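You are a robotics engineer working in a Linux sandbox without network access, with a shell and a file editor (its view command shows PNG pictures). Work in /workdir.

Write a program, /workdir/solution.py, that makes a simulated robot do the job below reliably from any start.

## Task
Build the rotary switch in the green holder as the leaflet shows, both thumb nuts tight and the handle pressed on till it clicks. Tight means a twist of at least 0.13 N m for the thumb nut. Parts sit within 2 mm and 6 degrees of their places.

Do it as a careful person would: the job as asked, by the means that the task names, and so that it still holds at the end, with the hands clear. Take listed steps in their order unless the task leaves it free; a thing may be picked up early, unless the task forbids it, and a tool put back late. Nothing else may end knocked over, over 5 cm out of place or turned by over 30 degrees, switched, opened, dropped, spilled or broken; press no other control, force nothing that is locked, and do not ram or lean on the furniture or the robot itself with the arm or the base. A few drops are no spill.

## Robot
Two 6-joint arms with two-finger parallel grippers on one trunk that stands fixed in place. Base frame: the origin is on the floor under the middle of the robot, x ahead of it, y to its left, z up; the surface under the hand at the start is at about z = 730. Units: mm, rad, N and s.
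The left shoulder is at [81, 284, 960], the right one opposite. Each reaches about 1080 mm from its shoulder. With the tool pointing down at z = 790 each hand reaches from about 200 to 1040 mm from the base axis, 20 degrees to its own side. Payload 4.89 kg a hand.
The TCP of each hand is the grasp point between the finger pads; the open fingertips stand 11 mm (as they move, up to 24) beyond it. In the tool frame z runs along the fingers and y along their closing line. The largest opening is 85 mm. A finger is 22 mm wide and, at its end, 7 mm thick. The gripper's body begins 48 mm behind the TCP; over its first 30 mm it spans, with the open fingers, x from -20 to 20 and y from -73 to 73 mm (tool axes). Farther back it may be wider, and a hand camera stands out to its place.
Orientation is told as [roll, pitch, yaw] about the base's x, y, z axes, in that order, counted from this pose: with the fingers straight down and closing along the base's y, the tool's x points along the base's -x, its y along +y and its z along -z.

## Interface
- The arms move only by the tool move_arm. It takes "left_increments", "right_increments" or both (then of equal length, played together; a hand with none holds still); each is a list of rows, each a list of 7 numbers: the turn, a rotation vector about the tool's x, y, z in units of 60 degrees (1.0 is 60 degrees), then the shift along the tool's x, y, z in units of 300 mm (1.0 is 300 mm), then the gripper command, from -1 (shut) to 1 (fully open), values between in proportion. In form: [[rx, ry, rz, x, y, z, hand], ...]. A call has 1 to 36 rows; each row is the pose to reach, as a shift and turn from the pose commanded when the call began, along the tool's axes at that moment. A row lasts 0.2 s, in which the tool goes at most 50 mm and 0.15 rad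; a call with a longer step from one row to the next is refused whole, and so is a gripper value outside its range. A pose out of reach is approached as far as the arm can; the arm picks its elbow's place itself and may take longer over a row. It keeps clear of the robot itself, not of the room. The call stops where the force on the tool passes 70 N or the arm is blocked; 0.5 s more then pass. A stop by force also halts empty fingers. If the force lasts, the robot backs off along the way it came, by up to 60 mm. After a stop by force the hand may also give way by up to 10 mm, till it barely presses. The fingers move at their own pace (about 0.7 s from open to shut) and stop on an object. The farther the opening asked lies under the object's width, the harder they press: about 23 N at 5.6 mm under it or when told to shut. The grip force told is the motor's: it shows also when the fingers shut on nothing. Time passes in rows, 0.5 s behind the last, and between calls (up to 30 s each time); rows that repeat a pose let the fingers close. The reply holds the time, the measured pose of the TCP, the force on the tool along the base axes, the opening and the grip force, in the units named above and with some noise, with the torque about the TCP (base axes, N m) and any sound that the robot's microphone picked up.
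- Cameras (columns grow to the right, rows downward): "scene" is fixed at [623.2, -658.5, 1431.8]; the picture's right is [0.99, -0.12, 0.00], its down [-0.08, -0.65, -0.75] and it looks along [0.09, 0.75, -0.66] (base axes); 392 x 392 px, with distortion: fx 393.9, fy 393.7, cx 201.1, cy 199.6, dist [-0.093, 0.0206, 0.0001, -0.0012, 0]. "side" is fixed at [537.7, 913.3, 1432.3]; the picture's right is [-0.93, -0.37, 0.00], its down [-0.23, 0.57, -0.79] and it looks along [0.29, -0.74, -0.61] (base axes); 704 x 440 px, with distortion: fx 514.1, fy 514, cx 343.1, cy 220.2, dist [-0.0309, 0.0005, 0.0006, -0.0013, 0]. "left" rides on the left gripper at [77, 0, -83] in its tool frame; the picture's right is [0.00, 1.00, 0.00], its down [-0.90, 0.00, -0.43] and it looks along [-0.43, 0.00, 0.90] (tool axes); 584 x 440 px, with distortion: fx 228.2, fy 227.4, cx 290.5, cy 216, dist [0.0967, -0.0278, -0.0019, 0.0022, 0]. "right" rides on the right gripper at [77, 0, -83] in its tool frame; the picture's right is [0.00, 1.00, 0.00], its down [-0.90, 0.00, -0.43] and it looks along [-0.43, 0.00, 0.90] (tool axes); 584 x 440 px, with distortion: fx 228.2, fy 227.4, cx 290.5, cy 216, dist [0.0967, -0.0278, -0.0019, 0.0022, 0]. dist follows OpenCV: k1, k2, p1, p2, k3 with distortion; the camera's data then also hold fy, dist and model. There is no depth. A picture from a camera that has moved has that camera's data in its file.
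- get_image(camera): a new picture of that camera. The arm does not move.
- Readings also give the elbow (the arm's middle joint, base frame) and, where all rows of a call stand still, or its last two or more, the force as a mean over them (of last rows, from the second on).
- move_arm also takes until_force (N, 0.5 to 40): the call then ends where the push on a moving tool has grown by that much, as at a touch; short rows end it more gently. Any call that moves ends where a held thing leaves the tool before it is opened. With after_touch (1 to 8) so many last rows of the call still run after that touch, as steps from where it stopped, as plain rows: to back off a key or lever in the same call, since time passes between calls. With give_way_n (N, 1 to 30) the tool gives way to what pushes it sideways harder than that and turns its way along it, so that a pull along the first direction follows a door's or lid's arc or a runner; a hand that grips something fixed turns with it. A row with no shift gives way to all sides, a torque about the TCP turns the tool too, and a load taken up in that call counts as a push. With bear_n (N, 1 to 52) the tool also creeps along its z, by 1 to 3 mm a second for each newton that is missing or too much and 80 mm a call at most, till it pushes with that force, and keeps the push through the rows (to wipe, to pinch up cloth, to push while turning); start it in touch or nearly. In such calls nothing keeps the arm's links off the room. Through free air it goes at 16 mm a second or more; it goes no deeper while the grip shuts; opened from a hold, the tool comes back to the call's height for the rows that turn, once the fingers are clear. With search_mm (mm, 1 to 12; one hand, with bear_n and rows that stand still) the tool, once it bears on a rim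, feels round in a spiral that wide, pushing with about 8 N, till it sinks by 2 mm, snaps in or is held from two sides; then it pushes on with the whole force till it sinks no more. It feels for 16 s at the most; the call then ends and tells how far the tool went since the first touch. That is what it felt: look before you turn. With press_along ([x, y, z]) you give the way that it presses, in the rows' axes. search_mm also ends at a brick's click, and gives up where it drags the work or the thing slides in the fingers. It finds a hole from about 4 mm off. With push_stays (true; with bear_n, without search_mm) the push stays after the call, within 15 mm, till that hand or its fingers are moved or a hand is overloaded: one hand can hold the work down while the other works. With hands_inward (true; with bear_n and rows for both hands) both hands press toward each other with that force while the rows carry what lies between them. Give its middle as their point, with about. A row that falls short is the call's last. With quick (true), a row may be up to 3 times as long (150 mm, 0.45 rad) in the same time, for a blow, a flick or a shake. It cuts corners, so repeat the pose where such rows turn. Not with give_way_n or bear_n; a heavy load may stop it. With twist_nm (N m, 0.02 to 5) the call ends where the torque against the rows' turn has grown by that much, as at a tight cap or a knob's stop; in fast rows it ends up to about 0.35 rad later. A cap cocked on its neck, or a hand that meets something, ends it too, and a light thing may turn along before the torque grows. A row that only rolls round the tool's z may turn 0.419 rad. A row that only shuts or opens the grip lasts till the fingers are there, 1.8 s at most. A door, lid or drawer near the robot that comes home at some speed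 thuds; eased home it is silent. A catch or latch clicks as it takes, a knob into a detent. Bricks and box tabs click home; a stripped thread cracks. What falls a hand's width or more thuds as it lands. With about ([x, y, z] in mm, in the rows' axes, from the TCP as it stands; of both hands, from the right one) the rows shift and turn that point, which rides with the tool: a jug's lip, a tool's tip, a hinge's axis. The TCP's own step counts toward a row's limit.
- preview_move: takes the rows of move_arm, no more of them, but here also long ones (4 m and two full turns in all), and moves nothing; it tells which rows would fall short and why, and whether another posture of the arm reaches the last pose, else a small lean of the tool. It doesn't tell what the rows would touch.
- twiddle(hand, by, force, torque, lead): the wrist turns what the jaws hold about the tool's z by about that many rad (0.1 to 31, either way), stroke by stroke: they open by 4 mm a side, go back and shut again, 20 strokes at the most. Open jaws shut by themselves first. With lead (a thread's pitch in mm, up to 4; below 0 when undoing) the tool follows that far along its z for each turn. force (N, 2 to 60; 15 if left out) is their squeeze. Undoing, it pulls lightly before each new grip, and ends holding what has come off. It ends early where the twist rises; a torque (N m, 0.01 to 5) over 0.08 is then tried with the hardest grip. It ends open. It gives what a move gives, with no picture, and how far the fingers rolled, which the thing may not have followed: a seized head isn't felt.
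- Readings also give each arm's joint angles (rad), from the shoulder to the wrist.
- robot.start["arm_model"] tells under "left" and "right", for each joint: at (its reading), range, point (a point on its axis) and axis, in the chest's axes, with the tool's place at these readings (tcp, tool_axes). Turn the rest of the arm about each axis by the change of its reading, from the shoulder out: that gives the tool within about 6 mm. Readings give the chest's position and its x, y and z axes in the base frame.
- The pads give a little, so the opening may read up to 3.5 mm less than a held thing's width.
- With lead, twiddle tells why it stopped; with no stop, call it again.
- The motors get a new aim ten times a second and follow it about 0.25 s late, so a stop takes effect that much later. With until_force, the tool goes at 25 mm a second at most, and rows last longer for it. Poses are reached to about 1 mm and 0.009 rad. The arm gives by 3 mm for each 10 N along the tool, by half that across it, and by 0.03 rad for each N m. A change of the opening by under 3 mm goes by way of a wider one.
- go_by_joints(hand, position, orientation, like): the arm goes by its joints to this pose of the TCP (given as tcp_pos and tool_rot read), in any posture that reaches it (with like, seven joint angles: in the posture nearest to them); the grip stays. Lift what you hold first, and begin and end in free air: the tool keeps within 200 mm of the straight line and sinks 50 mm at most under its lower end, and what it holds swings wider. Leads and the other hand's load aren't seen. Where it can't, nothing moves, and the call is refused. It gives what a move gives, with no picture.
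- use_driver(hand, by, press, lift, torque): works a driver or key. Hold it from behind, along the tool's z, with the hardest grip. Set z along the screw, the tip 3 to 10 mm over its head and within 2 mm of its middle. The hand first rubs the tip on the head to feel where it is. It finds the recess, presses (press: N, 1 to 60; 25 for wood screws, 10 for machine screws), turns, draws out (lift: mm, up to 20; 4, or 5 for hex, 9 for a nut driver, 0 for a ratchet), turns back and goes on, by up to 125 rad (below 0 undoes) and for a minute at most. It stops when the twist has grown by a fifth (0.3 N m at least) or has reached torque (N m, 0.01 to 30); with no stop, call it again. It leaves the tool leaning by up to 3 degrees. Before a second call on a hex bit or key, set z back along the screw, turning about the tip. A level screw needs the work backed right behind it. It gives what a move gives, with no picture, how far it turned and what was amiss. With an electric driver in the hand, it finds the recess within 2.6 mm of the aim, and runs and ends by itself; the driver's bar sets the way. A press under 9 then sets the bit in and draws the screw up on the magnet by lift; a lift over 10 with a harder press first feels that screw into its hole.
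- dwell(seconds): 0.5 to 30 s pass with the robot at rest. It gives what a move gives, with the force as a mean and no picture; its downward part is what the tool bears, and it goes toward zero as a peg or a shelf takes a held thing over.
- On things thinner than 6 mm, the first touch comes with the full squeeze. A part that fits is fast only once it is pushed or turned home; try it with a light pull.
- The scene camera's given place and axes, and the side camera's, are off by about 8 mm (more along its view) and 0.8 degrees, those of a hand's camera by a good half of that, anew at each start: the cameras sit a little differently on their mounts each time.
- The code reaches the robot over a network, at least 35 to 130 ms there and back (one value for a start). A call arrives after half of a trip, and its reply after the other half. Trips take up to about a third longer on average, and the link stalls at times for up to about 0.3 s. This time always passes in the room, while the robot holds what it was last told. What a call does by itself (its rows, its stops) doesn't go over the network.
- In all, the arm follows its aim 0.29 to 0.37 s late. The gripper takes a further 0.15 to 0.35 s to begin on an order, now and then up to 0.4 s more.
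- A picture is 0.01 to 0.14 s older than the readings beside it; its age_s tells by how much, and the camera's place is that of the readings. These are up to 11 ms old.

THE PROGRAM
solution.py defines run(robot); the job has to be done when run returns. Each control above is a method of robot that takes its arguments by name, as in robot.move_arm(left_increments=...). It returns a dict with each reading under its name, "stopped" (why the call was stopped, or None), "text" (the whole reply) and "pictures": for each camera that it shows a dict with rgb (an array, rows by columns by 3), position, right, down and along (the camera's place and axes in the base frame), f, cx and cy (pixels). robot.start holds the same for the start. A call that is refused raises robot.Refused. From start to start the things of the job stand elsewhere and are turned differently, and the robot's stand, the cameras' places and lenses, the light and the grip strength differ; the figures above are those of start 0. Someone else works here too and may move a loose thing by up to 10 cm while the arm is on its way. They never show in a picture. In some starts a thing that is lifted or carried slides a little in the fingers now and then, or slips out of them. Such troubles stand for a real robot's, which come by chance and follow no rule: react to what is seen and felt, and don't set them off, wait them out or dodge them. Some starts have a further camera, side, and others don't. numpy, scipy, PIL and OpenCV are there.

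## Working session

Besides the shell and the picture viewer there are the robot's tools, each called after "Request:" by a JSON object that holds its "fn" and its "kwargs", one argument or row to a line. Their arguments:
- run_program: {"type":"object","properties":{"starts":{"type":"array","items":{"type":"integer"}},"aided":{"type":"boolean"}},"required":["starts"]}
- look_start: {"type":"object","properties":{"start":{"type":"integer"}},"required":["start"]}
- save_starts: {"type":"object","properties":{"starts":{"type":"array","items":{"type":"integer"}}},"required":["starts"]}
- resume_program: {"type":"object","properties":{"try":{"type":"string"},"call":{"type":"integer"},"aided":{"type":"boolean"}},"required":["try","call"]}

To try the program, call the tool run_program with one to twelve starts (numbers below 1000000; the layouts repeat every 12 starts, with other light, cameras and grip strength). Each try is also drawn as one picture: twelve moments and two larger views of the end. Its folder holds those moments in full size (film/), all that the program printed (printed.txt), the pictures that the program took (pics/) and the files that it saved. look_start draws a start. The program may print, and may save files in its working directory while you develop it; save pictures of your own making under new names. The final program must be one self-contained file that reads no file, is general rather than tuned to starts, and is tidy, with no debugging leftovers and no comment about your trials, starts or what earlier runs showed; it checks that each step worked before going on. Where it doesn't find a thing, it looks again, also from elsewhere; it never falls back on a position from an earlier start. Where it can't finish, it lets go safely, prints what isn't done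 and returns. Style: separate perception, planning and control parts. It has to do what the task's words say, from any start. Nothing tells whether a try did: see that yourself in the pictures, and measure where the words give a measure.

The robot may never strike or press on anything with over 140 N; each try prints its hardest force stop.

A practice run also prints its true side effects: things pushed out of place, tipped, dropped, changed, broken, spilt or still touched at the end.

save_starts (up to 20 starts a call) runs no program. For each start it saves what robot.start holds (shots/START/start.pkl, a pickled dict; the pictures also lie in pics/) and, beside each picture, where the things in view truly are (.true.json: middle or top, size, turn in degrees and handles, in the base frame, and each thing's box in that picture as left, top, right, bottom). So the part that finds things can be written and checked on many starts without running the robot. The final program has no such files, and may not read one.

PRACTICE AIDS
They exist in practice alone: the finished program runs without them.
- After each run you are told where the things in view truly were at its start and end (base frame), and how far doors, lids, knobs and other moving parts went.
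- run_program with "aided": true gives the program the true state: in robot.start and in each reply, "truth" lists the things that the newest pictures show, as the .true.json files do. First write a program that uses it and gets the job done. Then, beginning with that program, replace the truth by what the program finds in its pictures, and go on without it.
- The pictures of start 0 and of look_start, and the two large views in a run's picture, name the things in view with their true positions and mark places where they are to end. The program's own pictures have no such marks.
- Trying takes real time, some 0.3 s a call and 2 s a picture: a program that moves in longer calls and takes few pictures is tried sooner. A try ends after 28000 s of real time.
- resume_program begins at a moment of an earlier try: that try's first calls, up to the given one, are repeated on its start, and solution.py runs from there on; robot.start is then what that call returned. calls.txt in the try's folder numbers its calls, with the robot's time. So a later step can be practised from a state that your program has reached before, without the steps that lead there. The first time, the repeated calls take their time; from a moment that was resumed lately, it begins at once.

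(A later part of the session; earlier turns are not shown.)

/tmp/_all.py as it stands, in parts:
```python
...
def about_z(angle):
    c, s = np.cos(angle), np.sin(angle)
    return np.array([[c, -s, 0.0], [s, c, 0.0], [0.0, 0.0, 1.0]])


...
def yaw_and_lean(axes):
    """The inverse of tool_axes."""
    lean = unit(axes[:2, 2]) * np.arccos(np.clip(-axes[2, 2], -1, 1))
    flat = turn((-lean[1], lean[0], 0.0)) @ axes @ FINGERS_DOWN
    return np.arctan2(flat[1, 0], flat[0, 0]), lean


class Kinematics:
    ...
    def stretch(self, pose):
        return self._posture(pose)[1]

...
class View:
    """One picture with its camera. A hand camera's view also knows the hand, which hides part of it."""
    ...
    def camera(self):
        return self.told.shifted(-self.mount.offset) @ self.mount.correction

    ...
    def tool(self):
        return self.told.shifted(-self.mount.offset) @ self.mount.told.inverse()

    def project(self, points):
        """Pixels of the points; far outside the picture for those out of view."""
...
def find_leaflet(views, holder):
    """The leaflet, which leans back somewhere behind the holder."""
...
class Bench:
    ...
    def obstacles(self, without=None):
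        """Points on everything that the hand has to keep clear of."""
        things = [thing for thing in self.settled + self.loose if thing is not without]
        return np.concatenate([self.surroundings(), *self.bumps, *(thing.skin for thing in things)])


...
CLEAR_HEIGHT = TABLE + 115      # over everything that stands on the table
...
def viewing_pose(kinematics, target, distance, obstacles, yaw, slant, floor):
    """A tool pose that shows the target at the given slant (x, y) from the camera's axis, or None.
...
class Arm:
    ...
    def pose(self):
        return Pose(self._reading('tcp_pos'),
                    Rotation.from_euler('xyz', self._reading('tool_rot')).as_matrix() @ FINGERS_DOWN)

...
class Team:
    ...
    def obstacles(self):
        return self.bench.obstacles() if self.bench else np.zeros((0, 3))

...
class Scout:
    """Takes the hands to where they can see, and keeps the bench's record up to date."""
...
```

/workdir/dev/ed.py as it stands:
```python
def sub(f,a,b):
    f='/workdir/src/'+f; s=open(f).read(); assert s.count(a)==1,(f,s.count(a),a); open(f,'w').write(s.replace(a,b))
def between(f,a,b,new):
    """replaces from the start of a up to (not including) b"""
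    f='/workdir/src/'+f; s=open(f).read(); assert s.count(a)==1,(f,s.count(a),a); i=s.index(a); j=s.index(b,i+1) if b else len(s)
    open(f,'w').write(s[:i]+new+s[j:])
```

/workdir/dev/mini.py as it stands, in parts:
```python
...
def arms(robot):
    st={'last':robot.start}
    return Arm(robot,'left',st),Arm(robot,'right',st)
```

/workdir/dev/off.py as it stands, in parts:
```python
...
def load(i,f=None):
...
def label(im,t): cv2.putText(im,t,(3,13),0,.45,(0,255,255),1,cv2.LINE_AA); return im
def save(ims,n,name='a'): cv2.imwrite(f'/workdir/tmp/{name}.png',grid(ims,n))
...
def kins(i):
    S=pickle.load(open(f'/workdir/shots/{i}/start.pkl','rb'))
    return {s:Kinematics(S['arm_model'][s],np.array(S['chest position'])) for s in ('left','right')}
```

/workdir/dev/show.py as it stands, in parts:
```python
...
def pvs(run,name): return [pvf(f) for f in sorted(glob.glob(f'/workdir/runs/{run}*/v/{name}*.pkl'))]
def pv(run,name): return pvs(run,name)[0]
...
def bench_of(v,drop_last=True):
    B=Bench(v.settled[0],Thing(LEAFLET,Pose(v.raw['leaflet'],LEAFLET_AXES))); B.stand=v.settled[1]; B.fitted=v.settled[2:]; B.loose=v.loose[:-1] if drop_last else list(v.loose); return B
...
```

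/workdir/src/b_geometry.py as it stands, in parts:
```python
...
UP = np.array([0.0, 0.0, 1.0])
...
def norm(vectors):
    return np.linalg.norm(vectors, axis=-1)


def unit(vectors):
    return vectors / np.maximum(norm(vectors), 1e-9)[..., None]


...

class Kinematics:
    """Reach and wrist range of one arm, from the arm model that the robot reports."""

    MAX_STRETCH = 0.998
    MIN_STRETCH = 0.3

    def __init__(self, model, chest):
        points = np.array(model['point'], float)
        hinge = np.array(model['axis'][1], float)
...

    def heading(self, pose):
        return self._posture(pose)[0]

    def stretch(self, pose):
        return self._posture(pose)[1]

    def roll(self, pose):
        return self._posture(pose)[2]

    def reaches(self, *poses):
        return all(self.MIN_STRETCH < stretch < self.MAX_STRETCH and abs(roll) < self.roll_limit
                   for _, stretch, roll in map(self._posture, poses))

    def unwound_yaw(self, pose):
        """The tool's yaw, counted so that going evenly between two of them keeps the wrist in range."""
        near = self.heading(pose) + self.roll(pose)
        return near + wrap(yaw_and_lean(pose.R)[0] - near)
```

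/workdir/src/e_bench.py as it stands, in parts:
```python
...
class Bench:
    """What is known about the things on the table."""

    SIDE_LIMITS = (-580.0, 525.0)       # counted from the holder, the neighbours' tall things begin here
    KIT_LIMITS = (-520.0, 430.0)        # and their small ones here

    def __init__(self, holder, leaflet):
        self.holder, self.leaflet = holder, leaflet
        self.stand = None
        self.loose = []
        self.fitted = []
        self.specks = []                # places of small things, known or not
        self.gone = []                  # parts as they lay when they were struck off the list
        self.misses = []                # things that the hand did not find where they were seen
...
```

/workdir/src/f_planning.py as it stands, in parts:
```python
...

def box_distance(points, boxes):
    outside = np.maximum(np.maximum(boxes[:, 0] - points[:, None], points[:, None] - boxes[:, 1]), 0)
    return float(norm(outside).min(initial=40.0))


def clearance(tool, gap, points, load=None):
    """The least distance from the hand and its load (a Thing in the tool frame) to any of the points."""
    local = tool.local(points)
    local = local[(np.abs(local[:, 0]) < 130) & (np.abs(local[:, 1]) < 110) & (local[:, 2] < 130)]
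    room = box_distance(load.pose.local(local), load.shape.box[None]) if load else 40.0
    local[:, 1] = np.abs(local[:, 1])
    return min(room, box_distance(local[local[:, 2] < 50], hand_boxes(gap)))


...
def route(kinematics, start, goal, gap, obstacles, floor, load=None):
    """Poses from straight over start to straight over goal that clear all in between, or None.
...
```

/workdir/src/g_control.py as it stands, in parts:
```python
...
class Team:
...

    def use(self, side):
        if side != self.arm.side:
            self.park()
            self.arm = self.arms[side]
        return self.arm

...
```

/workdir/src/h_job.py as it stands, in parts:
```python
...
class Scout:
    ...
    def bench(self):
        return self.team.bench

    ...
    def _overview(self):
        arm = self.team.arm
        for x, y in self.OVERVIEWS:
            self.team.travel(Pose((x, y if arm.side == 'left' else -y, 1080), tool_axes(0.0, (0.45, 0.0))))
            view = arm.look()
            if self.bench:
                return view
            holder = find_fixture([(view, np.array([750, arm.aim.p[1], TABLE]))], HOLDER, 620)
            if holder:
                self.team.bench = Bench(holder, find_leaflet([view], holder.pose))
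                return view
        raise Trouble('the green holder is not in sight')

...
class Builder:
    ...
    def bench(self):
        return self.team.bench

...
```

```bash
cd /workdir/runs; ls 021_start4011 021_start4011/film; sed -n 465,480p 021_start4011/calls.txt | cut -c1-300; cd ../dev; sed -n 205,240p ../runs/021_start3007/log.txt | sed -E 's/ T \[[^]]*\]//' | cut -c1-260
```

```text
021_start4011:
calls.txt
film
film.png
log.txt
pics
printed.txt
solution.py
v

021_start4011/film:
00_0s.png
01_41s.png
02_107s.png
03_162s.png
04_272s.png
05_407s.png
06_686s.png
07_956s.png
08_1208s.png
09_1435s.png
10_1777s.png
11_2017s.png
465 1463.2 s move_arm
466 1470.7 s move_arm
467 1470.8 s get_image
468 1475.0 s move_arm
469 1475.1 s get_image
470 1481.0 s move_arm
471 1481.1 s get_image
472 1504.1 s move_arm
473 1504.2 s get_image
474 1508.7 s move_arm
475 1508.8 s get_image
476 1511.8 s move_arm
477 1512.8 s move_arm
478 1514.6 s move_arm
479 1521.5 s move_arm
480 1523.9 s move_arm
[153 446]      over [-0.29  0.24 77.2 ]
[154 450]      l _sink/feel 5 {'until_force': 6} p [791.    5.3 790.3] F [-0.5 -1.   0.4] gap 55.9 29.8 stopped in row 3 (left hand): force
[154 450]      over [0.94 1.04 4.2 ]
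[155 455]      l _sink/search_downward 3 {'bear_n': 8, 'search_mm': 3} p [788.6   5.5 790.7] F [ 0.9 -0.5  0.6] gap 55.9 30.2 the left tool went since the first touch: [-2.4, 0.1, 0.4] stopped in row 3 (left hand): it sank and bears again, or is held from two 
[155 455]      over [-1.15  1.13  4.6 ]
[155 455]      over [-1.15  1.13  4.6 ]
[156 459]      l _draw_out/draw_up 15  p [789.8   5.3 866.7] F [-0.2 -1.4  0. ] gap 55.9 29.5 
[157 460]      l _line_up/feel 3 {'until_force': 6} p [789.8   6.  862.3] F [-0.7 -0.6 -1.5] gap 55.9 29.5 
[158 461]      l _line_up/settle 1  p [789.7   4.8 863.1] F [-0.1  0.  -0.3] gap 55.9 30.2 
[159 462]      l _line_up/settle 1  p [789.5   3.7 862.7] F [-0.7  0.4  0.2] gap 55.9 29.5 
[160 463]      l _line_up/settle 1  p [789.5   4.7 862.5] F [0.5 0.3 0.2] gap 55.9 29.4 
[161 464]      l _line_up/settle 1  p [789.7   4.6 863.5] F [ 0.6 -0.8 -0.7] gap 55.9 29.5 
[161 464]      over [-0.25  0.48 77.4 ]
[162 468]      l _sink/feel 5 {'until_force': 6} p [789.    5.2 790.4] F [-0.1  0.8  0.3] gap 55.9 29.6 stopped in row 4 (left hand): force
[162 468]      over [-0.95  1.08  4.3 ]
[163 485]      l _sink/search_downward 3 {'bear_n': 8, 'search_mm': 4.5} p [788.9   5.3 790.3] F [2.3 0.3 6.2] gap 55.9 29.9 the left tool went since the first touch: [-0.2, 0.2, -0.1]
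[163 485]      over [-1.1   1.26  4.2 ]
[163 485]      over [-1.1   1.26  4.2 ]
[163 485]  TROUBLE the deck 1 does not go into its seat
[163 485]  RECOVER
[164 486]      l _draw_out/draw_up 2  p [788.8   5.3 790.3] F [ 2.2 -0.2  6.4] gap 55.9 29.9 
[165 488]      l _draw_out/draw_up 2  p [788.9   5.3 790.3] F [-0.6  1.3  6.5] gap 55.9 29.1 
[166 491]      l _draw_out/draw_up 16  p [788.8   5.5 867.3] F [ 1.1  0.1 -0.2] gap 55.9 30.0 
[166 491]  PUT [540.    4.5 730. ] yaw 90 tilt 0 False
[167 497]      l _put_down/travel 25  p [588.3   5.5 785.5] F [ 0.6 -0.5 -0.7] gap 55.9 29.9 
[168 500]      l _put_down/travel 11  p [539.4   4.9 781.8] F [ 0.6 -0.1 -1.4] gap 55.9 29.9 
[169 502]      l _put_down/feel 3 {'until_force': 4} p [540.1   5.8 762.2] F [-0.1  0.3  0.7] gap 55.9 29.6 stopped in row 1 (left hand): force
[170 503]      l let_go/set_gap 1  p [540.1   5.8 762.2] F [-0.3 -0.1  0. ] gap 70.8 0.0 
[171 505]      l _put_down/shift 4  p [539.8   4.9 784.7] F [ 0.4 -0.2 -0.9] gap 70.8 0.1 
[172 511]      l view/travel 25  p [572.2  15.3 856.1] F [-0.7 -0.5 -0.2] gap 85.1 0.2 
[173 516]      l view/travel 21  p [595.   23.3 835.5] F [ 0.3 -0.8  0.2] gap 85.1 0.1 
[174 516]      LOOK 045_deck1_examine
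[175 521]      l view/travel 22  p [524.1  59.  836.1] F [0.3 0.7 0.3] gap 85.1 0.1 
[176 521]      LOOK 046_deck1_examine
[177 526]      l view/travel 22  p [482.3 -13.4 836.3] F [-1.   0.7  0.2] gap 85.1 0.1 
[178 526]      LOOK 047_deck1_examine
```

View /workdir/start0/pics/000_side.png

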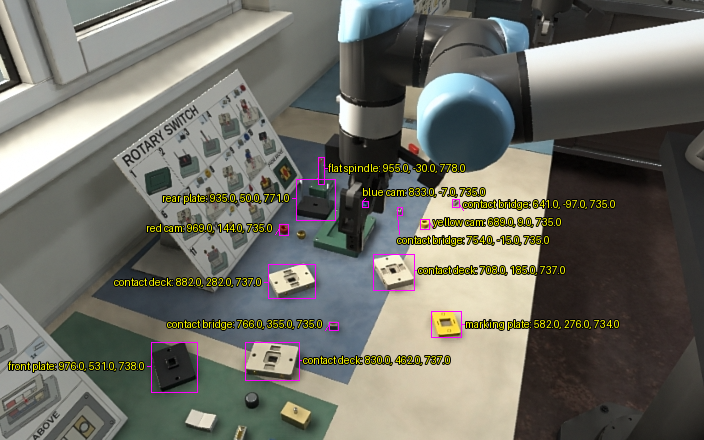

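```bash
cd /workdir/dev; cat > t_tmp.py <<'E'
from show import *
ims=[cv2.resize(cv2.imread(f),(700,525)) for f in ['/workdir/runs/021_start4011/film/09_1435s.png','/workdir/runs/021_start4011/film/10_1777s.png']]
for v in pvs('021_start4011','15[01]'): ims.append(cv2.resize(np.ascontiguousarray(v.rgb[::-1,::-1,::-1]).astype(np.uint8),(700,525))); print(v.name,v.tool.p,yaw_and_lean(v.tool.R), v.raw['leaflet'])
save(ims,2)
S=pickle.load(open('/workdir/shots/11/start.pkl','rb'))
print(S['arm_model']['right']); print(S['chest position'])
E
python t_tmp.py; grep -i -E "force|lean|pushed|side" ../runs/021_start4011/printed.txt | head
```

```text
150_yellowcam_tile_views [ 636.65 -246.71  886.48] (np.float64(-1.1992109818449008), array([-0.,  0.])) [973.25 170.04 734.5 ]
151_yellowcam_tile_views [ 827.14 -246.91  887.07] (np.float64(-1.1996810344316782), array([-0.,  0.])) [973.25 170.04 734.5 ]
{'at': [-0.18553, 0.28239, 0.0, 1.43867, 1.72107, 1.5708, -0.18535], 'range': [[-2.96706, 2.96706], [-1.65806, 1.95477], [0.0, 0.0], [0.03491, 2.86234], [-1.15192, 4.76475], [-2.96706, 2.96706], [-3.05433, 3.05433]], 'point': [[60.0, -420.0, 0.0], [85.5, -284.4, 0.0], [85.5, -284.4, 0.0], [177.7, -435.0, 408.2], [558.6, -506.5, 349.4], [582.1, -381.7, 349.4], [680.4, -400.1, 249.4]], 'axis': [[0.0, 0.0, 1.0], [0.1845, 0.9828, 0.0], [0.0, 0.0, 0.0], [0.1845, 0.9828, 0.0], [-0.1845, -0.9828, 0.0], [-0.9828, 0.1845, 0.0], [0.0, 0.0001, -1.0]], 'slides': [False, False, False, False, False, False, False], 'tcp': [680.3, -400.1, 107.4], 'tool_axes': [[-1.0, 0.0003, 0.0], [0.0003, 1.0, 0.0001], [0.0, 0.0001, -1.0]]}
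[0.1, -0.0, 959.9]
yellow cam: the right hand did not get through (stopped in row 12 (right hand): the arm was blocked (forearm on something outside); the commanded pose is now the measured one)
```

View /workdir/tmp/a.png

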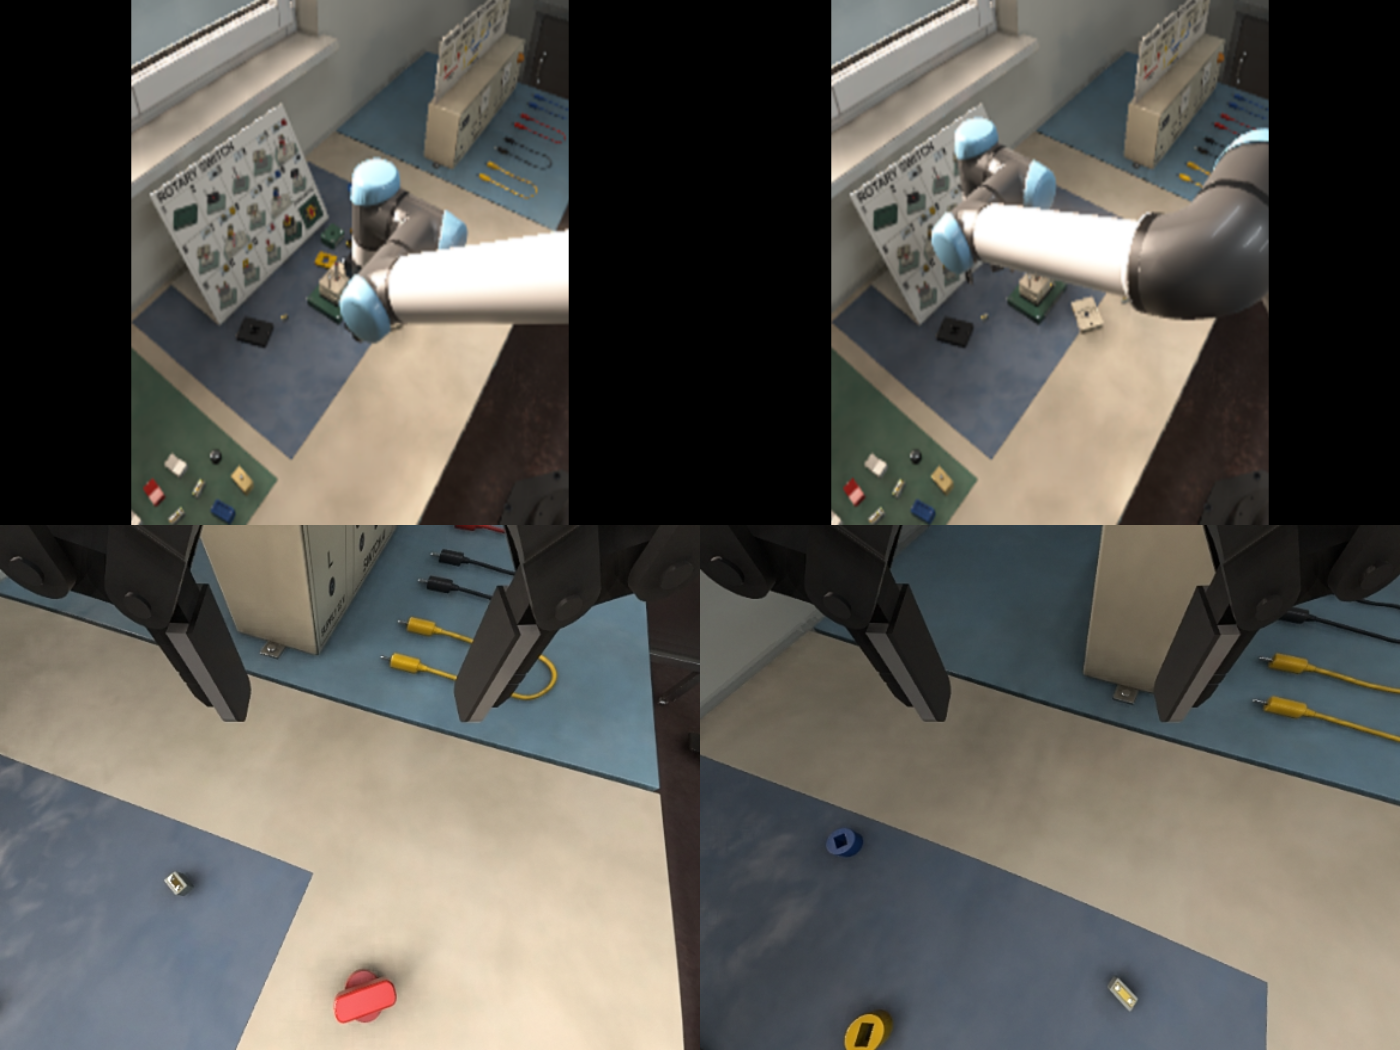

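```bash
cd /workdir/dev; cat > t_tmp.py <<'E'
from show import *
def ray(v,px):
    u=cv2.undistortPoints(np.array([[px]],float),np.array([[v.focal[0],0,v.centre[0]],[0,v.focal[1],v.centre[1]],[0,0,1]]),v.distortion)[0,0]
    return v.camera.R@np.array([*u,1])
def ground(v,px,z=730):
    d=ray(v,px); return v.camera.p+d*(z-v.camera.p[2])/d[2]
v=pv('021_start4011','151'); f=lambda x,y:(583-x*584/700,439-y*440/525)
print(ground(v,f(387,147)),ground(v,f(455,160)))
v0=pv('021_start4011','150'); print(ground(v0,f(237,103)),ground(v0,f(318,128)))
B=bench_of(v,False); K=kins(11)['right']
print(B.holder.pose.p)
for n in (1,2):
  for tile in Scout.TILES:
    m=B.holder.pose.p+tile+about_z(2.0*n)@(50,0,0)
    if m[1]>0: continue
    p=viewing_pose(K,m,240,B.obstacles(),1.2*(-1)**n,(0,-.35),CLEAR_HEIGHT)
    print(n,m.round(),p and (p.p.round(),yaw_and_lean(p.R),round(K.stretch(p),3)))
S=pickle.load(open('/workdir/shots/11/start.pkl','rb')); print(S['pictures'].keys())
ims=[cv2.resize(S['pictures'][k]['rgb'][:,:,::-1],(800,600)) for k in S['pictures'] if k in ('scene','side')]
ims+=[cv2.resize(np.ascontiguousarray(v.rgb[::-1,::-1,::-1]).astype(np.uint8),(800,600)) for v in pvs('021_start4011','*overview')]
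save(ims,2)
E
python t_tmp.py; ls ../runs/021_start4011/v | head -40
```

```text
[ 854.94 -437.5   730.  ] [ 776.32 -445.05  730.  ]
[ 862.21 -436.55  730.  ] [ 752.11 -435.63  730.  ]
[790.25 155.04 730.  ]
1 [ 549. -139.  730.] (array([ 568., -187.,  886.]), (np.float64(-1.2), array([0., 0.])), np.float64(0.579))
1 [ 739. -139.  730.] (array([ 758., -187.,  886.]), (np.float64(-1.2), array([0., 0.])), np.float64(0.79))
1 [ 929. -139.  730.] (array([ 913., -188.,  886.]), (np.float64(-1.8981317007977316), array([0., 0.])), np.float64(0.969))
2 [ 538. -223.  730.] (array([ 556., -175.,  886.]), (np.float64(1.2), array([0., 0.])), np.float64(0.573))
2 [ 728. -223.  730.] (array([ 746., -175.,  886.]), (np.float64(1.2), array([0., 0.])), np.float64(0.781))
2 [ 918. -223.  730.] (array([ 901., -174.,  886.]), (np.float64(1.8981317007977316), array([0., 0.])), np.float64(0.96))
dict_keys(['scene', 'right', 'left', 'side'])
001_setup_overview.pkl
002_setup_calibrate.pkl
003_setup_calibrate.pkl
004_setup_calibrate.pkl
005_setup_calibrate.pkl
006_setup_calibrate.pkl
007_setup_calibrate.pkl
008_setup_tile_views.pkl
009_setup_tile_views.pkl
010_setup_tile_views.pkl
011_setup_tile_views.pkl
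012_setup_tile_views.pkl
013_setup_tile_views.pkl
014_setup_tile_views.pkl
015_setup_tile_views.pkl
016_setup_tile_views.pkl
017_setup_overview.pkl
018_setup_calibrate.pkl
019_setup_calibrate.pkl
020_setup_calibrate.pkl
021_setup_calibrate.pkl
022_setup_calibrate.pkl
023_setup_calibrate.pkl
024_setup_tile_views.pkl
025_setup_tile_views.pkl
026_setup_tile_views.pkl
027_rearplate_look_at.pkl
028_rearplate_confirm.pkl
029_spindle_look_at.pkl
030_spindle_view_again.pkl
031_spindle_view_again.pkl
032_spindle_view_again.pkl
033_spindle_view_again.pkl
034_spindle_view_again.pkl
035_spindle_examine.pkl
036_spindle_examine.pkl
037_spindle_examine.pkl
038_spindle_examine.pkl
039_spindle_look_at.pkl
040_spindle_confirm.pkl
```

View /workdir/tmp/a.png

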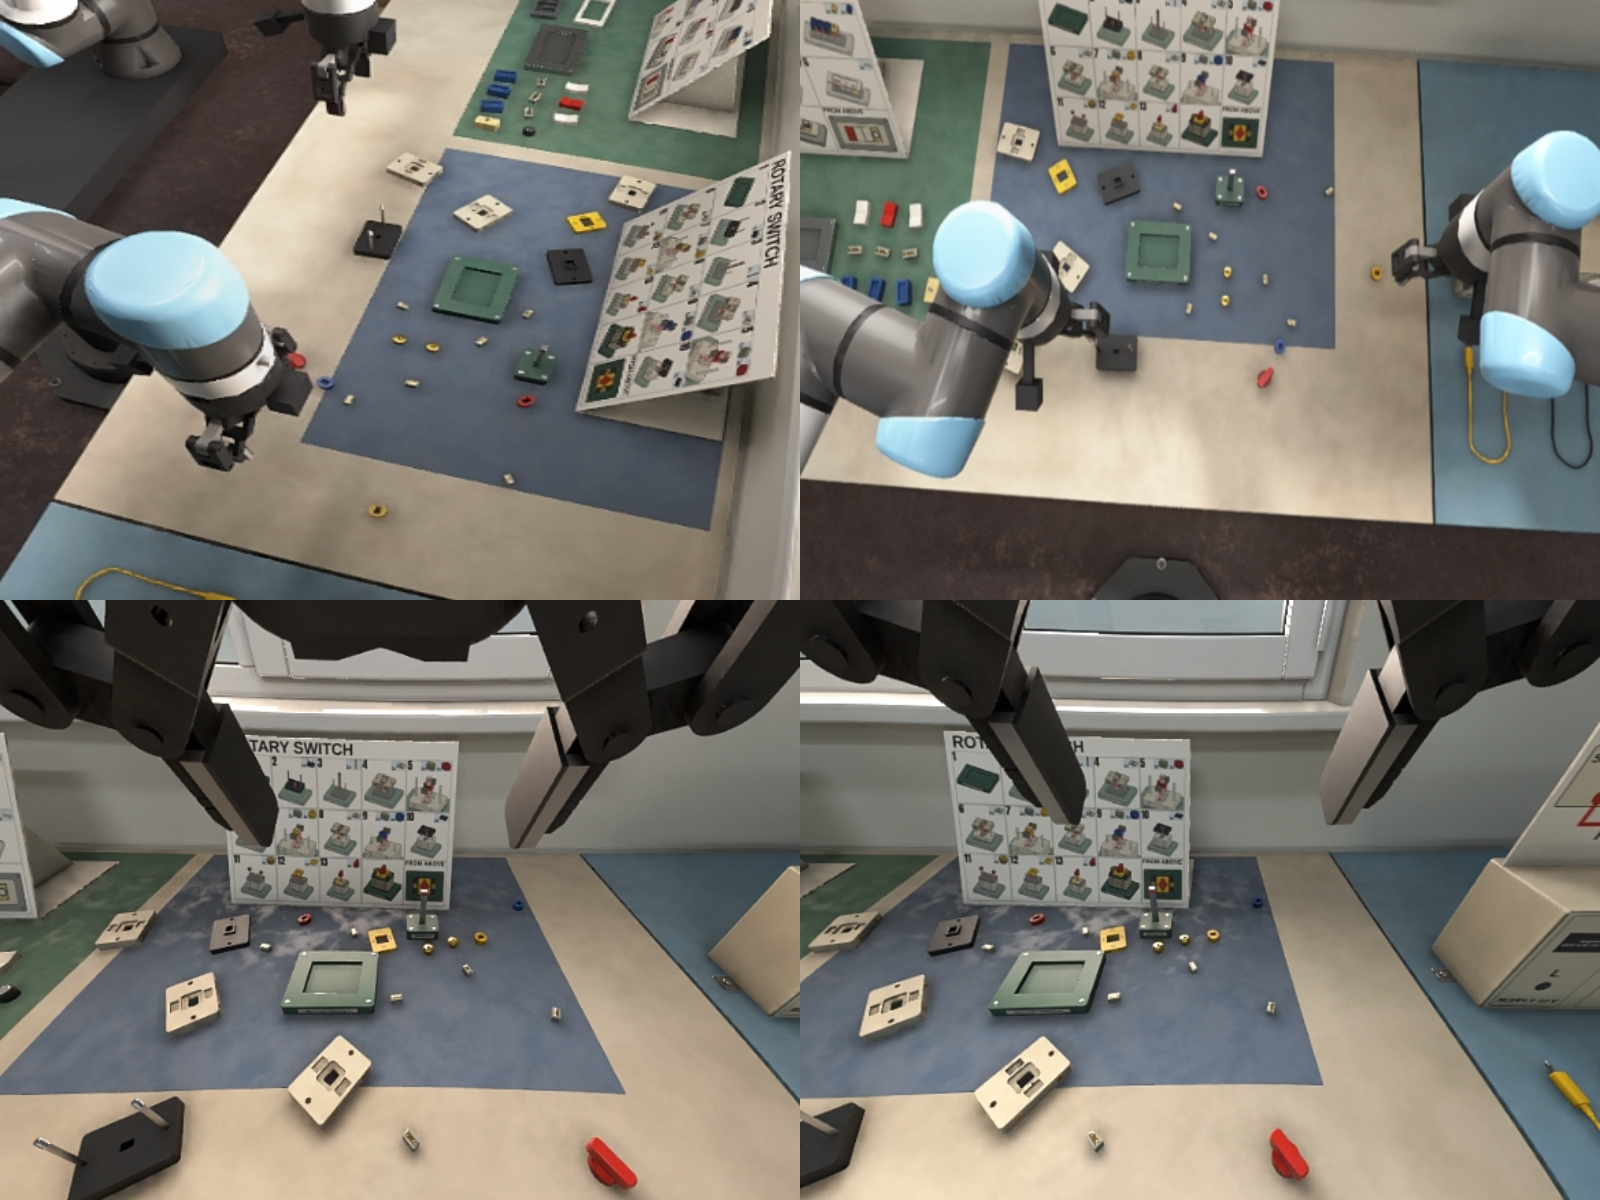

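```bash
cd /workdir/dev; grep -l leant ../runs/*/log.txt; grep -h -o "the [a-z]* [a-z ]* leant on something, up to [0-9]* N" ../runs/*/log.txt | sort | uniq -c; cat > t_tmp.py <<'E'
from show import *
ims=[]
for i in range(12):
    S=pickle.load(open(f'/workdir/shots/{i}/start.pkl','rb'))
    for k in ('scene','side'):
        if k in S['pictures']: ims.append(label(cv2.resize(S['pictures'][k]['rgb'][:,:,::-1],(330,260)),f'{i} {k}'))
save(ims,5)
E
python t_tmp.py
```

```text
../runs/020_start2005/log.txt
../runs/021_start4011/log.txt
      1 the right forearm leant on something, up to 21 N
      1 the right forearm leant on something, up to 31 N
      1 the right forearm leant on something, up to 8 N
      1 the right forearm leant on something, up to 9 N
```

View /workdir/tmp/a.png

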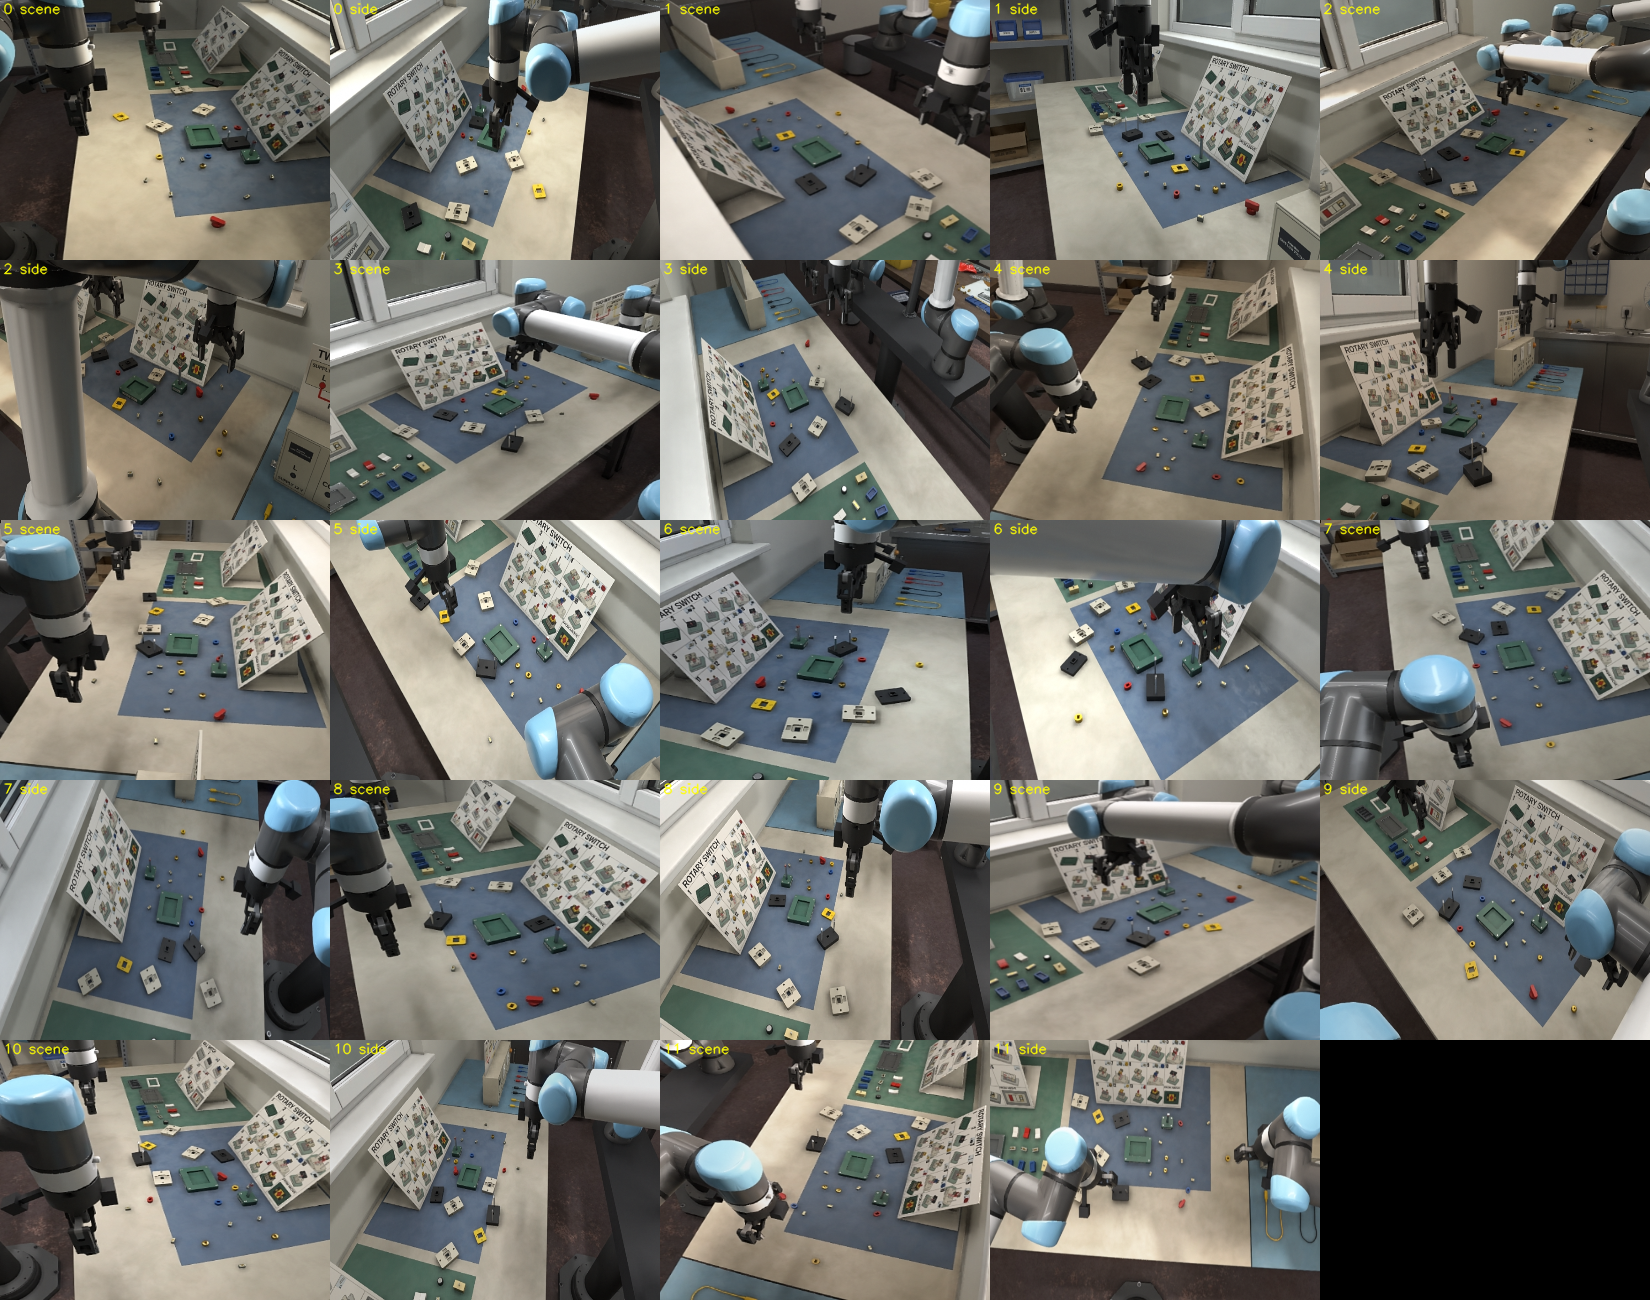

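```bash
cd /workdir/dev; cat > t_tmp.py <<'E'
from show import *
H={0:(840,105),1:(790,55),2:(640,55),3:(790,155),4:(790,-45),5:(740,5),6:(640,55),7:(790,5),8:(840,5),9:(790,105),10:(840,-45),11:(790,5)}
ims=[]
BOX=[((-42,-1000,0),(72,-590,160)),((45,-1000,160),(72,-590,330)),((150,525,0),(310,950,260))]
for i,k in ((1,'scene'),(3,'side'),(4,'side'),(10,'side'),(8,'scene'),(4,'scene')):
    S=pickle.load(open(f'/workdir/shots/{i}/start.pkl','rb')); v=View(S['pictures'][k]); z=4
    im=cv2.resize(S['pictures'][k]['rgb'][:,:,::-1],None,fx=z,fy=z,interpolation=cv2.INTER_CUBIC)
    h=np.array([*H[i],730.]); allp=[]
    for b in (BOX[:2] if i!=8 and k!='scene' or i==1 else BOX[2:]):
        c=np.array(list(product(*np.array(b).T)))+h; uv=(v.project(c)+.5)*z; allp.append(uv)
        for a in range(8):
            for d in (1,2,4):
                if not a&d: cv2.line(im,tuple(uv[a].astype(int)),tuple(uv[a|d].astype(int)),(255,0,255),1,cv2.LINE_AA)
    c=np.concatenate(allp).mean(0); A=np.array([[1,0,275-c[0]],[0,1,275-c[1]]])
    ims.append(label(cv2.warpAffine(im,A,(550,550)),f'{i} {k}'))
save(ims,3)
E
python t_tmp.py
```

```text
(no output)
```

View /workdir/tmp/a.png

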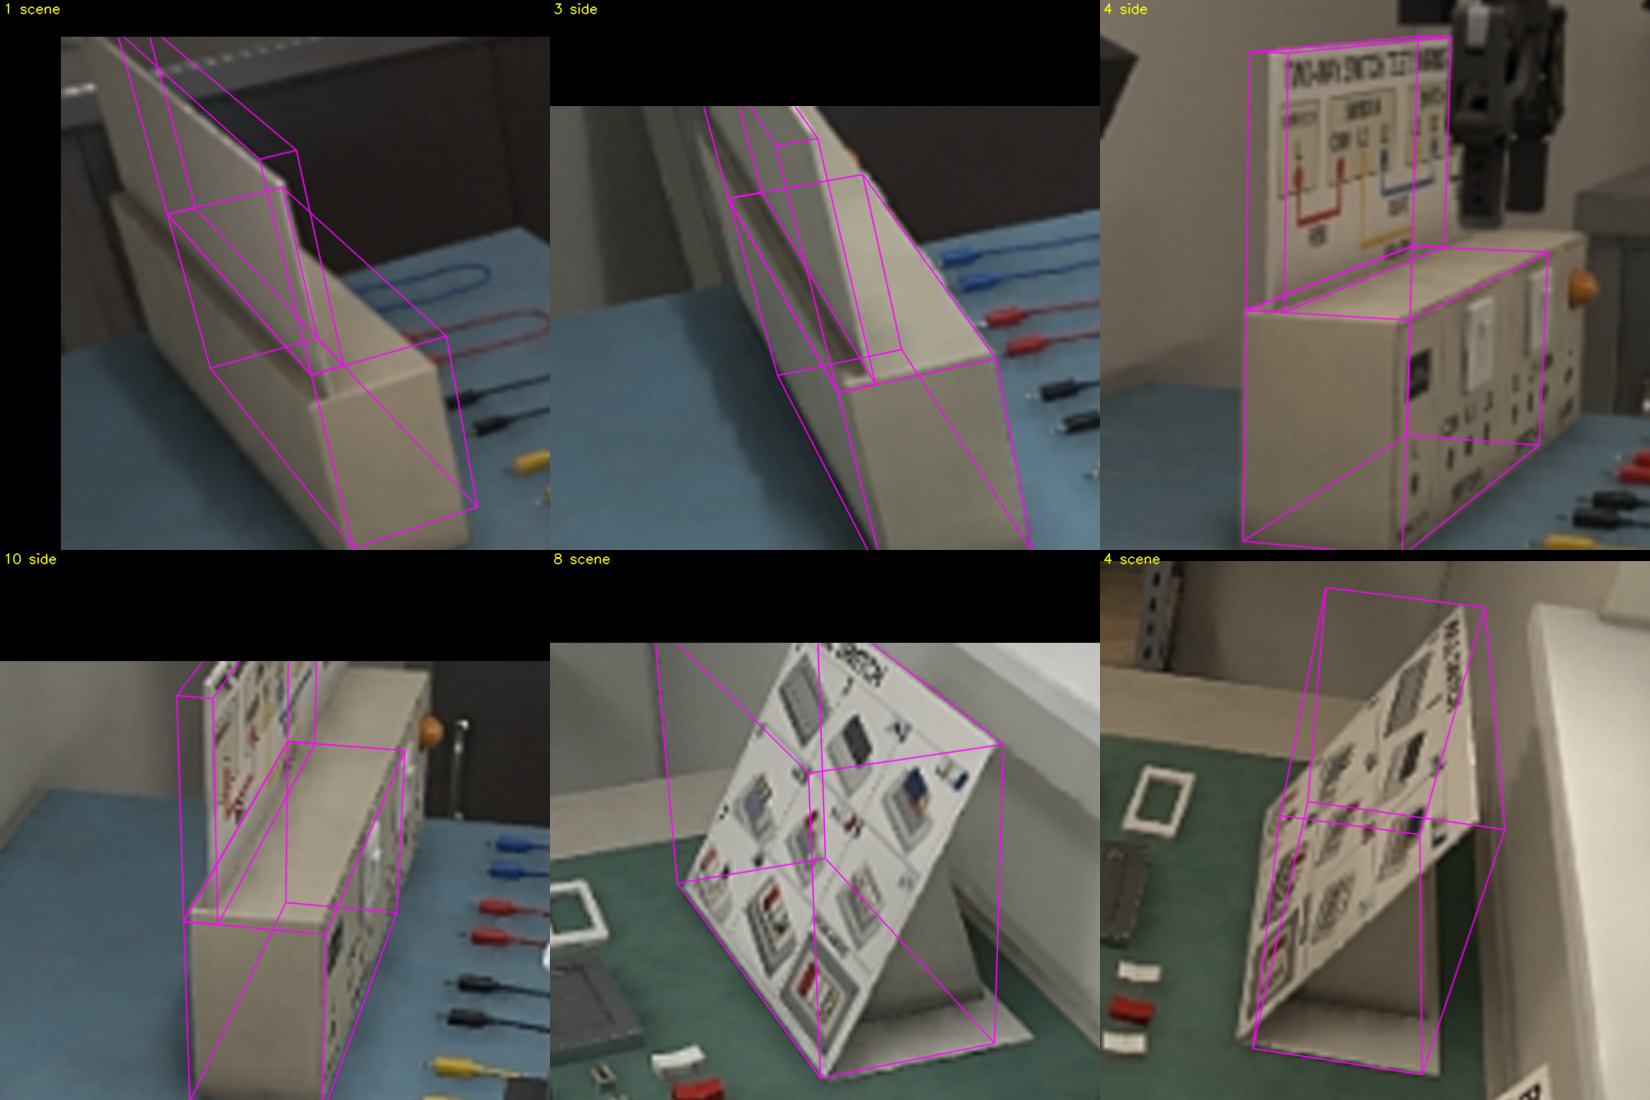

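```bash
cd /workdir/dev; cp -r ../src ../tmp/src_021; cat > t_ed.py <<'E'
from ed import *
between('b_geometry.py','class Kinematics:','    def heading(self, pose):','''def box_distance(points, boxes, most=40.0):
    """The least distance from any of the points to any of the boxes (low corner, high corner)."""
    outside = np.maximum(np.maximum(boxes[:, 0] - points[:, None], points[:, None] - boxes[:, 1]), 0)
    return float(norm(outside).min(initial=most))


class Kinematics:
    """Reach and wrist range of one arm, from the arm model that the robot reports."""

    MAX_STRETCH = 0.998
    MIN_STRETCH = 0.3
    FOREARM_ROOM = 66.0

    def __init__(self, model, chest):
        points = np.array(model['point'], float)
        hinge = np.array(model['axis'][1], float)
        tcp, along = np.array(model['tcp'], float), np.array(model['tool_axes'][2], float)

        def span(a, b):
            return norm(np.cross(b - a, hinge))

        self.shoulder = points[0] + chest
        self.upper_arm, self.forearm = span(points[1], points[3]), span(points[3], points[4])
        self.hand = abs((tcp - points[5]) @ along)
        wrist = tcp - self.hand * along
        self.offset = (wrist - points[0]) @ hinge
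        self.knuckle = span(points[4], wrist)
        self.roll_limit = model['range'][6][1] - 0.1
        self.keep_out = np.zeros((0, 2, 3))     # boxes that the forearm has to stay clear of

    def _posture(self, pose):
        """The arm's heading, the end of its forearm from the shoulder, and the wrist's roll."""
        wrist = pose.p - self.hand * pose.R[:, 2] - self.shoulder
        distance = max(norm(wrist[:2]), abs(self.offset) + 1)
        heading = np.arctan2(wrist[1], wrist[0]) - np.arcsin(self.offset / distance)
        hinge = np.array([-np.sin(heading), np.cos(heading), 0.0])
        outward = unit(np.cross(pose.R[:, 2], hinge))
        roll = np.arctan2(pose.R[:, 1] @ -outward, pose.R[:, 1] @ np.cross(outward, pose.R[:, 2]))
        return heading, wrist - self.offset * hinge - self.knuckle * outward, roll

    def _forearm_room(self, end):
        length = norm(end)
        ahead = end / length
        along = (length ** 2 + self.upper_arm ** 2 - self.forearm ** 2) / (2 * length)
        elbow = ahead * along + unit(UP - ahead * ahead[2]) * np.sqrt(max(self.upper_arm ** 2 - along ** 2, 0))
        return box_distance(self.shoulder + np.linspace(elbow, end, 16), self.keep_out, 100.0)

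''')
between('b_geometry.py','    def stretch(self, pose):','    def unwound_yaw','''    def stretch(self, pose):
        return norm(self._posture(pose)[1]) / (self.upper_arm + self.forearm)

    def roll(self, pose):
        return self._posture(pose)[2]

    def reaches(self, *poses):
        return all(self.MIN_STRETCH < norm(end) / (self.upper_arm + self.forearm) < self.MAX_STRETCH
                   and abs(roll) < self.roll_limit and self._forearm_room(end) > self.FOREARM_ROOM
                   for _, end, roll in map(self._posture, poses))

''')
between('f_planning.py','def box_distance(points, boxes):','def clearance(','')
E
python t_ed.py; python build.py; cat lib.py | head -20; cat > t_tmp.py <<'E'
from show import *
BOX=np.array([((-42,-1200,0),(72,-590,160)),((48,-1200,160),(68,-590,330)),((150,525,0),(310,950,260))],float)
for run,name,lay,stop in (('021_start4011','151',3,(967.1,-249.3,891)),('020_start2005','199',1,(953,-375.4,884.5))):
    v=pv(run,name); B=bench_of(v,False); K=kins(lay)['right']; H=B.holder.pose.p; print(H,v.tool.p,yaw_and_lean(v.tool.R))
    for n in range(1,5):
        m=H+(-30,-340,0)+about_z(2.0*n)@(50,0,0); K.keep_out=np.zeros((0,2,3))
        p=viewing_pose(K,m,240,B.obstacles(),1.2*(-1)**n,(0,-.35),CLEAR_HEIGHT)
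        if norm(p.p-v.tool.p)>15: continue
        g=viewing_pose(K,m+(190,0,0),240,B.obstacles(),1.2*(-1)**n,(0,-.35),CLEAR_HEIGHT); print(n,g.p,yaw_and_lean(g.R))
        R=route(K,v.tool,g,85,B.obstacles(),CLEAR_HEIGHT); K.keep_out=BOX+H
        for q in R: print('  ',q.p.round(),round(K._forearm_room(K._posture(q)[1])),round(norm(q.p-stop)),K._posture(q)[1]+K.shoulder-H)
E
python t_tmp.py
```

```text
2275 lines
import glob,os,sys,pickle,numpy as np
np.set_printoptions(suppress=True,precision=2,linewidth=200)
def source(): return ''.join(open(f).read() for f in sorted(glob.glob('/workdir/src/*.py')))
_s=source(); open('/tmp/_all.py','w').write(_s)
exec(compile(_s,'/tmp/_all.py','exec'))
[790.25 155.04 730.  ] [ 827.14 -246.91  887.07] (np.float64(-1.1996810344316782), array([-0.,  0.]))
3 [ 986.49 -253.66  884.16] (np.float64(-1.2), array([0.19, 0.05]))
   [ 827. -247.  887.] 100 140 [ -55.69 -541.54  399.43]
   [ 827. -247.  887.] 100 140 [ -55.69 -541.54  399.43]
   [ 847. -248.  887.] 100 120 [ -42.22 -543.33  396.87]
   [ 867. -249.  887.] 100 100 [ -28.65 -545.13  393.81]
   [ 887. -249.  886.] 97 80 [ -15.01 -546.93  390.59]
   [ 907. -250.  886.] 86 61 [  -1.27 -548.74  387.23]
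   [ 927. -251.  886.] 75 41 [  12.56 -550.55  383.73]
   [ 947. -252.  885.] 66 21 [  26.48 -552.37  380.08]
   [ 967. -253.  885.] 59 7 [  40.5  -554.19  376.29]
   [ 986. -254.  885.] 54 21 [  54.62 -556.02  372.36]
   [ 986. -254.  884.] 54 21 [  54.62 -556.02  371.99]
[790.33  54.8  730.  ] [ 811.51 -370.23  885.42] (np.float64(-1.201640878576289), array([-0., -0.]))
```

```bash
cd /workdir/dev; cat > t_ed.py <<'E'
from ed import *
sub('b_geometry.py','FOREARM_ROOM = 66.0','FOREARM_ROOM = 76.0')
sub('e_bench.py','''    SIDE_LIMITS = (-580.0, 525.0)       # counted from the holder, the neighbours' tall things begin here
    KIT_LIMITS = (-520.0, 430.0)        # and their small ones here
''','''    SIDE_LIMITS = (-580.0, 525.0)       # counted from the holder, the hands stay between these
    KIT_LIMITS = (-520.0, 430.0)        # the neighbouring workplaces' small things begin here
    NEIGHBOURS = np.array([[(-42, -1200, 0), (72, -590, 160)], [(48, -1200, 160), (68, -590, 330)],
                           [(150, 525, 0), (310, 950, 260)]])       # and these boxes hold their tall ones
''')
sub('h_job.py','''                self.team.bench = Bench(holder, find_leaflet([view], holder.pose))
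''','''                self.team.work_at(Bench(holder, find_leaflet([view], holder.pose)))
''')
sub('g_control.py','''    def use(self, side):''','''    def work_at(self, bench):
        self.bench = bench
        for arm in self.arms.values():
            arm.kinematics.keep_out = bench.holder.pose.p + bench.NEIGHBOURS

    def use(self, side):''')
E
python t_ed.py; python build.py; sed -i 's/^    return {s:Kinematics(S\[.arm_model.\]\[s\],np.array(S\[.chest position.\])) for s in (.left.,.right.)}/    K={s:Kinematics(S["arm_model"][s],np.array(S["chest position"])) for s in ("left","right")}\n    for k in K.values(): k.keep_out=Bench.NEIGHBOURS+(*HOLDERS[i],730)\n    return K\nHOLDERS={0:(840,105),1:(790,55),2:(640,55),3:(790,155),4:(790,-45),5:(740,5),6:(640,55),7:(790,5),8:(840,5),9:(790,105),10:(840,-45),11:(790,5)}/' off.py; tail -6 off.py; (python t_plan.py no 0 1 2 3 4 5 & python t_plan.py no 6 7 8 9 10 11; wait)
```

```text
2282 lines
def kins(i):
    S=pickle.load(open(f'/workdir/shots/{i}/start.pkl','rb'))
    K={s:Kinematics(S["arm_model"][s],np.array(S["chest position"])) for s in ("left","right")}
    for k in K.values(): k.keep_out=Bench.NEIGHBOURS+(*HOLDERS[i],730)
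    return K
HOLDERS={0:(840,105),1:(790,55),2:(640,55),3:(790,155),4:(790,-45),5:(740,5),6:(640,55),7:(790,5),8:(840,5),9:(790,105),10:(840,-45),11:(790,5)}
0 8s rear:Lp0.2o8 spin:Rp0.4 deck:L red:Lp0.2 brid:L brid:L deck:L yell:L brid:L brid:Rp0.2 deck:L blue:L brid:L brid:Rp0.3>L fron:Lp0.2o9>L thum:L thum:L mark:L hand:Rp0.2
6 8s rear:L spin:L deck:L red:L brid:Lp0.2o8 brid:L deck:L yell:L brid:L brid:L deck:L blue:L brid:R brid:Rp0.2>R fron:R thum:R thum:R mark:L hand:L
1 10s rear:L spin:Rp0.1 deck:L red:R brid:L brid:R deck:L yell:L brid:Rp0.1 brid:R deck:L blue:R>R brid:L brid:R fron:L thum:R thum:L mark:R hand:R
7 12s rear:[bridge]Rp0.2>R spin:Rp0.1 deck:L red:L brid:L brid:L deck:L yell:R brid:R brid:R deck:Lp0.6>L blue:L brid:R brid:R fron:L thum:R thum:R mark:L hand:R
8 7s rear:[front plate]Rp0.5>R spin:Rp0.2 deck:Lp0.1 red:L brid:Rp0.1 brid:Rp0.2 deck:L yell:R brid:Lp0.1 brid:R deck:L blue:R brid:Lp0.1 brid:R fron:R thum:R thum:R>L mark:L hand:R
2 10s rear:L spin:L deck:L red:Lo5 brid:L brid:L deck:L yell:R brid:R brid:R deck:L blue:L brid:Rp0.1 brid:R fron:L thum:L thum:R mark:R>R hand:R
9 6s rear:L spin:Rp0.2 deck:L red:L brid:Lo14 brid:L deck:L yell:L brid:Lp0.1 brid:L deck:L blue:L brid:L brid:R fron:L thum:R thum:R>L mark:L hand:L
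3 10s rear:L spin:Lp0.2 deck:L red:L brid:Lo8 brid:L deck:L yell:Rp0.2 brid:L brid:Lo14 deck:L blue:Rp0.3>L brid:L brid:L fron:L thum:Lo14 thum:R>L mark:Lo8>L hand:L
10 9s rear:[handle]Lp0.5o5>R spin:Rp0.2 deck:Lp0.2 red:R brid:R brid:R deck:Lp0.2 yell:Rp0.2 brid:Rp0.1 brid:R deck:R blue:R brid:R brid:Rp0.3>R fron:Lp0.3o9>R thum:R thum:R mark:Rp0.1 hand:R
4 7s rear:L spin:R deck:L red:Rp0.1 brid:R brid:Ro14 deck:L yell:Rp0.5>R brid:R brid:R deck:Rp0.2 blue:Lp0.1 brid:R brid:L fron:L thum:R thum:R mark:L hand:R
5 7s rear:L spin:R deck:L red:R brid:R brid:R deck:L yell:L brid:R brid:R deck:R blue:L brid:R brid:R fron:L thum:L thum:R mark:R hand:R
11 10s rear:L spin:Rp0.1 deck:L red:R brid:R brid:Rp0.1 deck:R yell:R brid:R brid:R deck:Lp0.3o9>L blue:L brid:R brid:R fron:Lp0.1 thum:L thum:L mark:L hand:L
```

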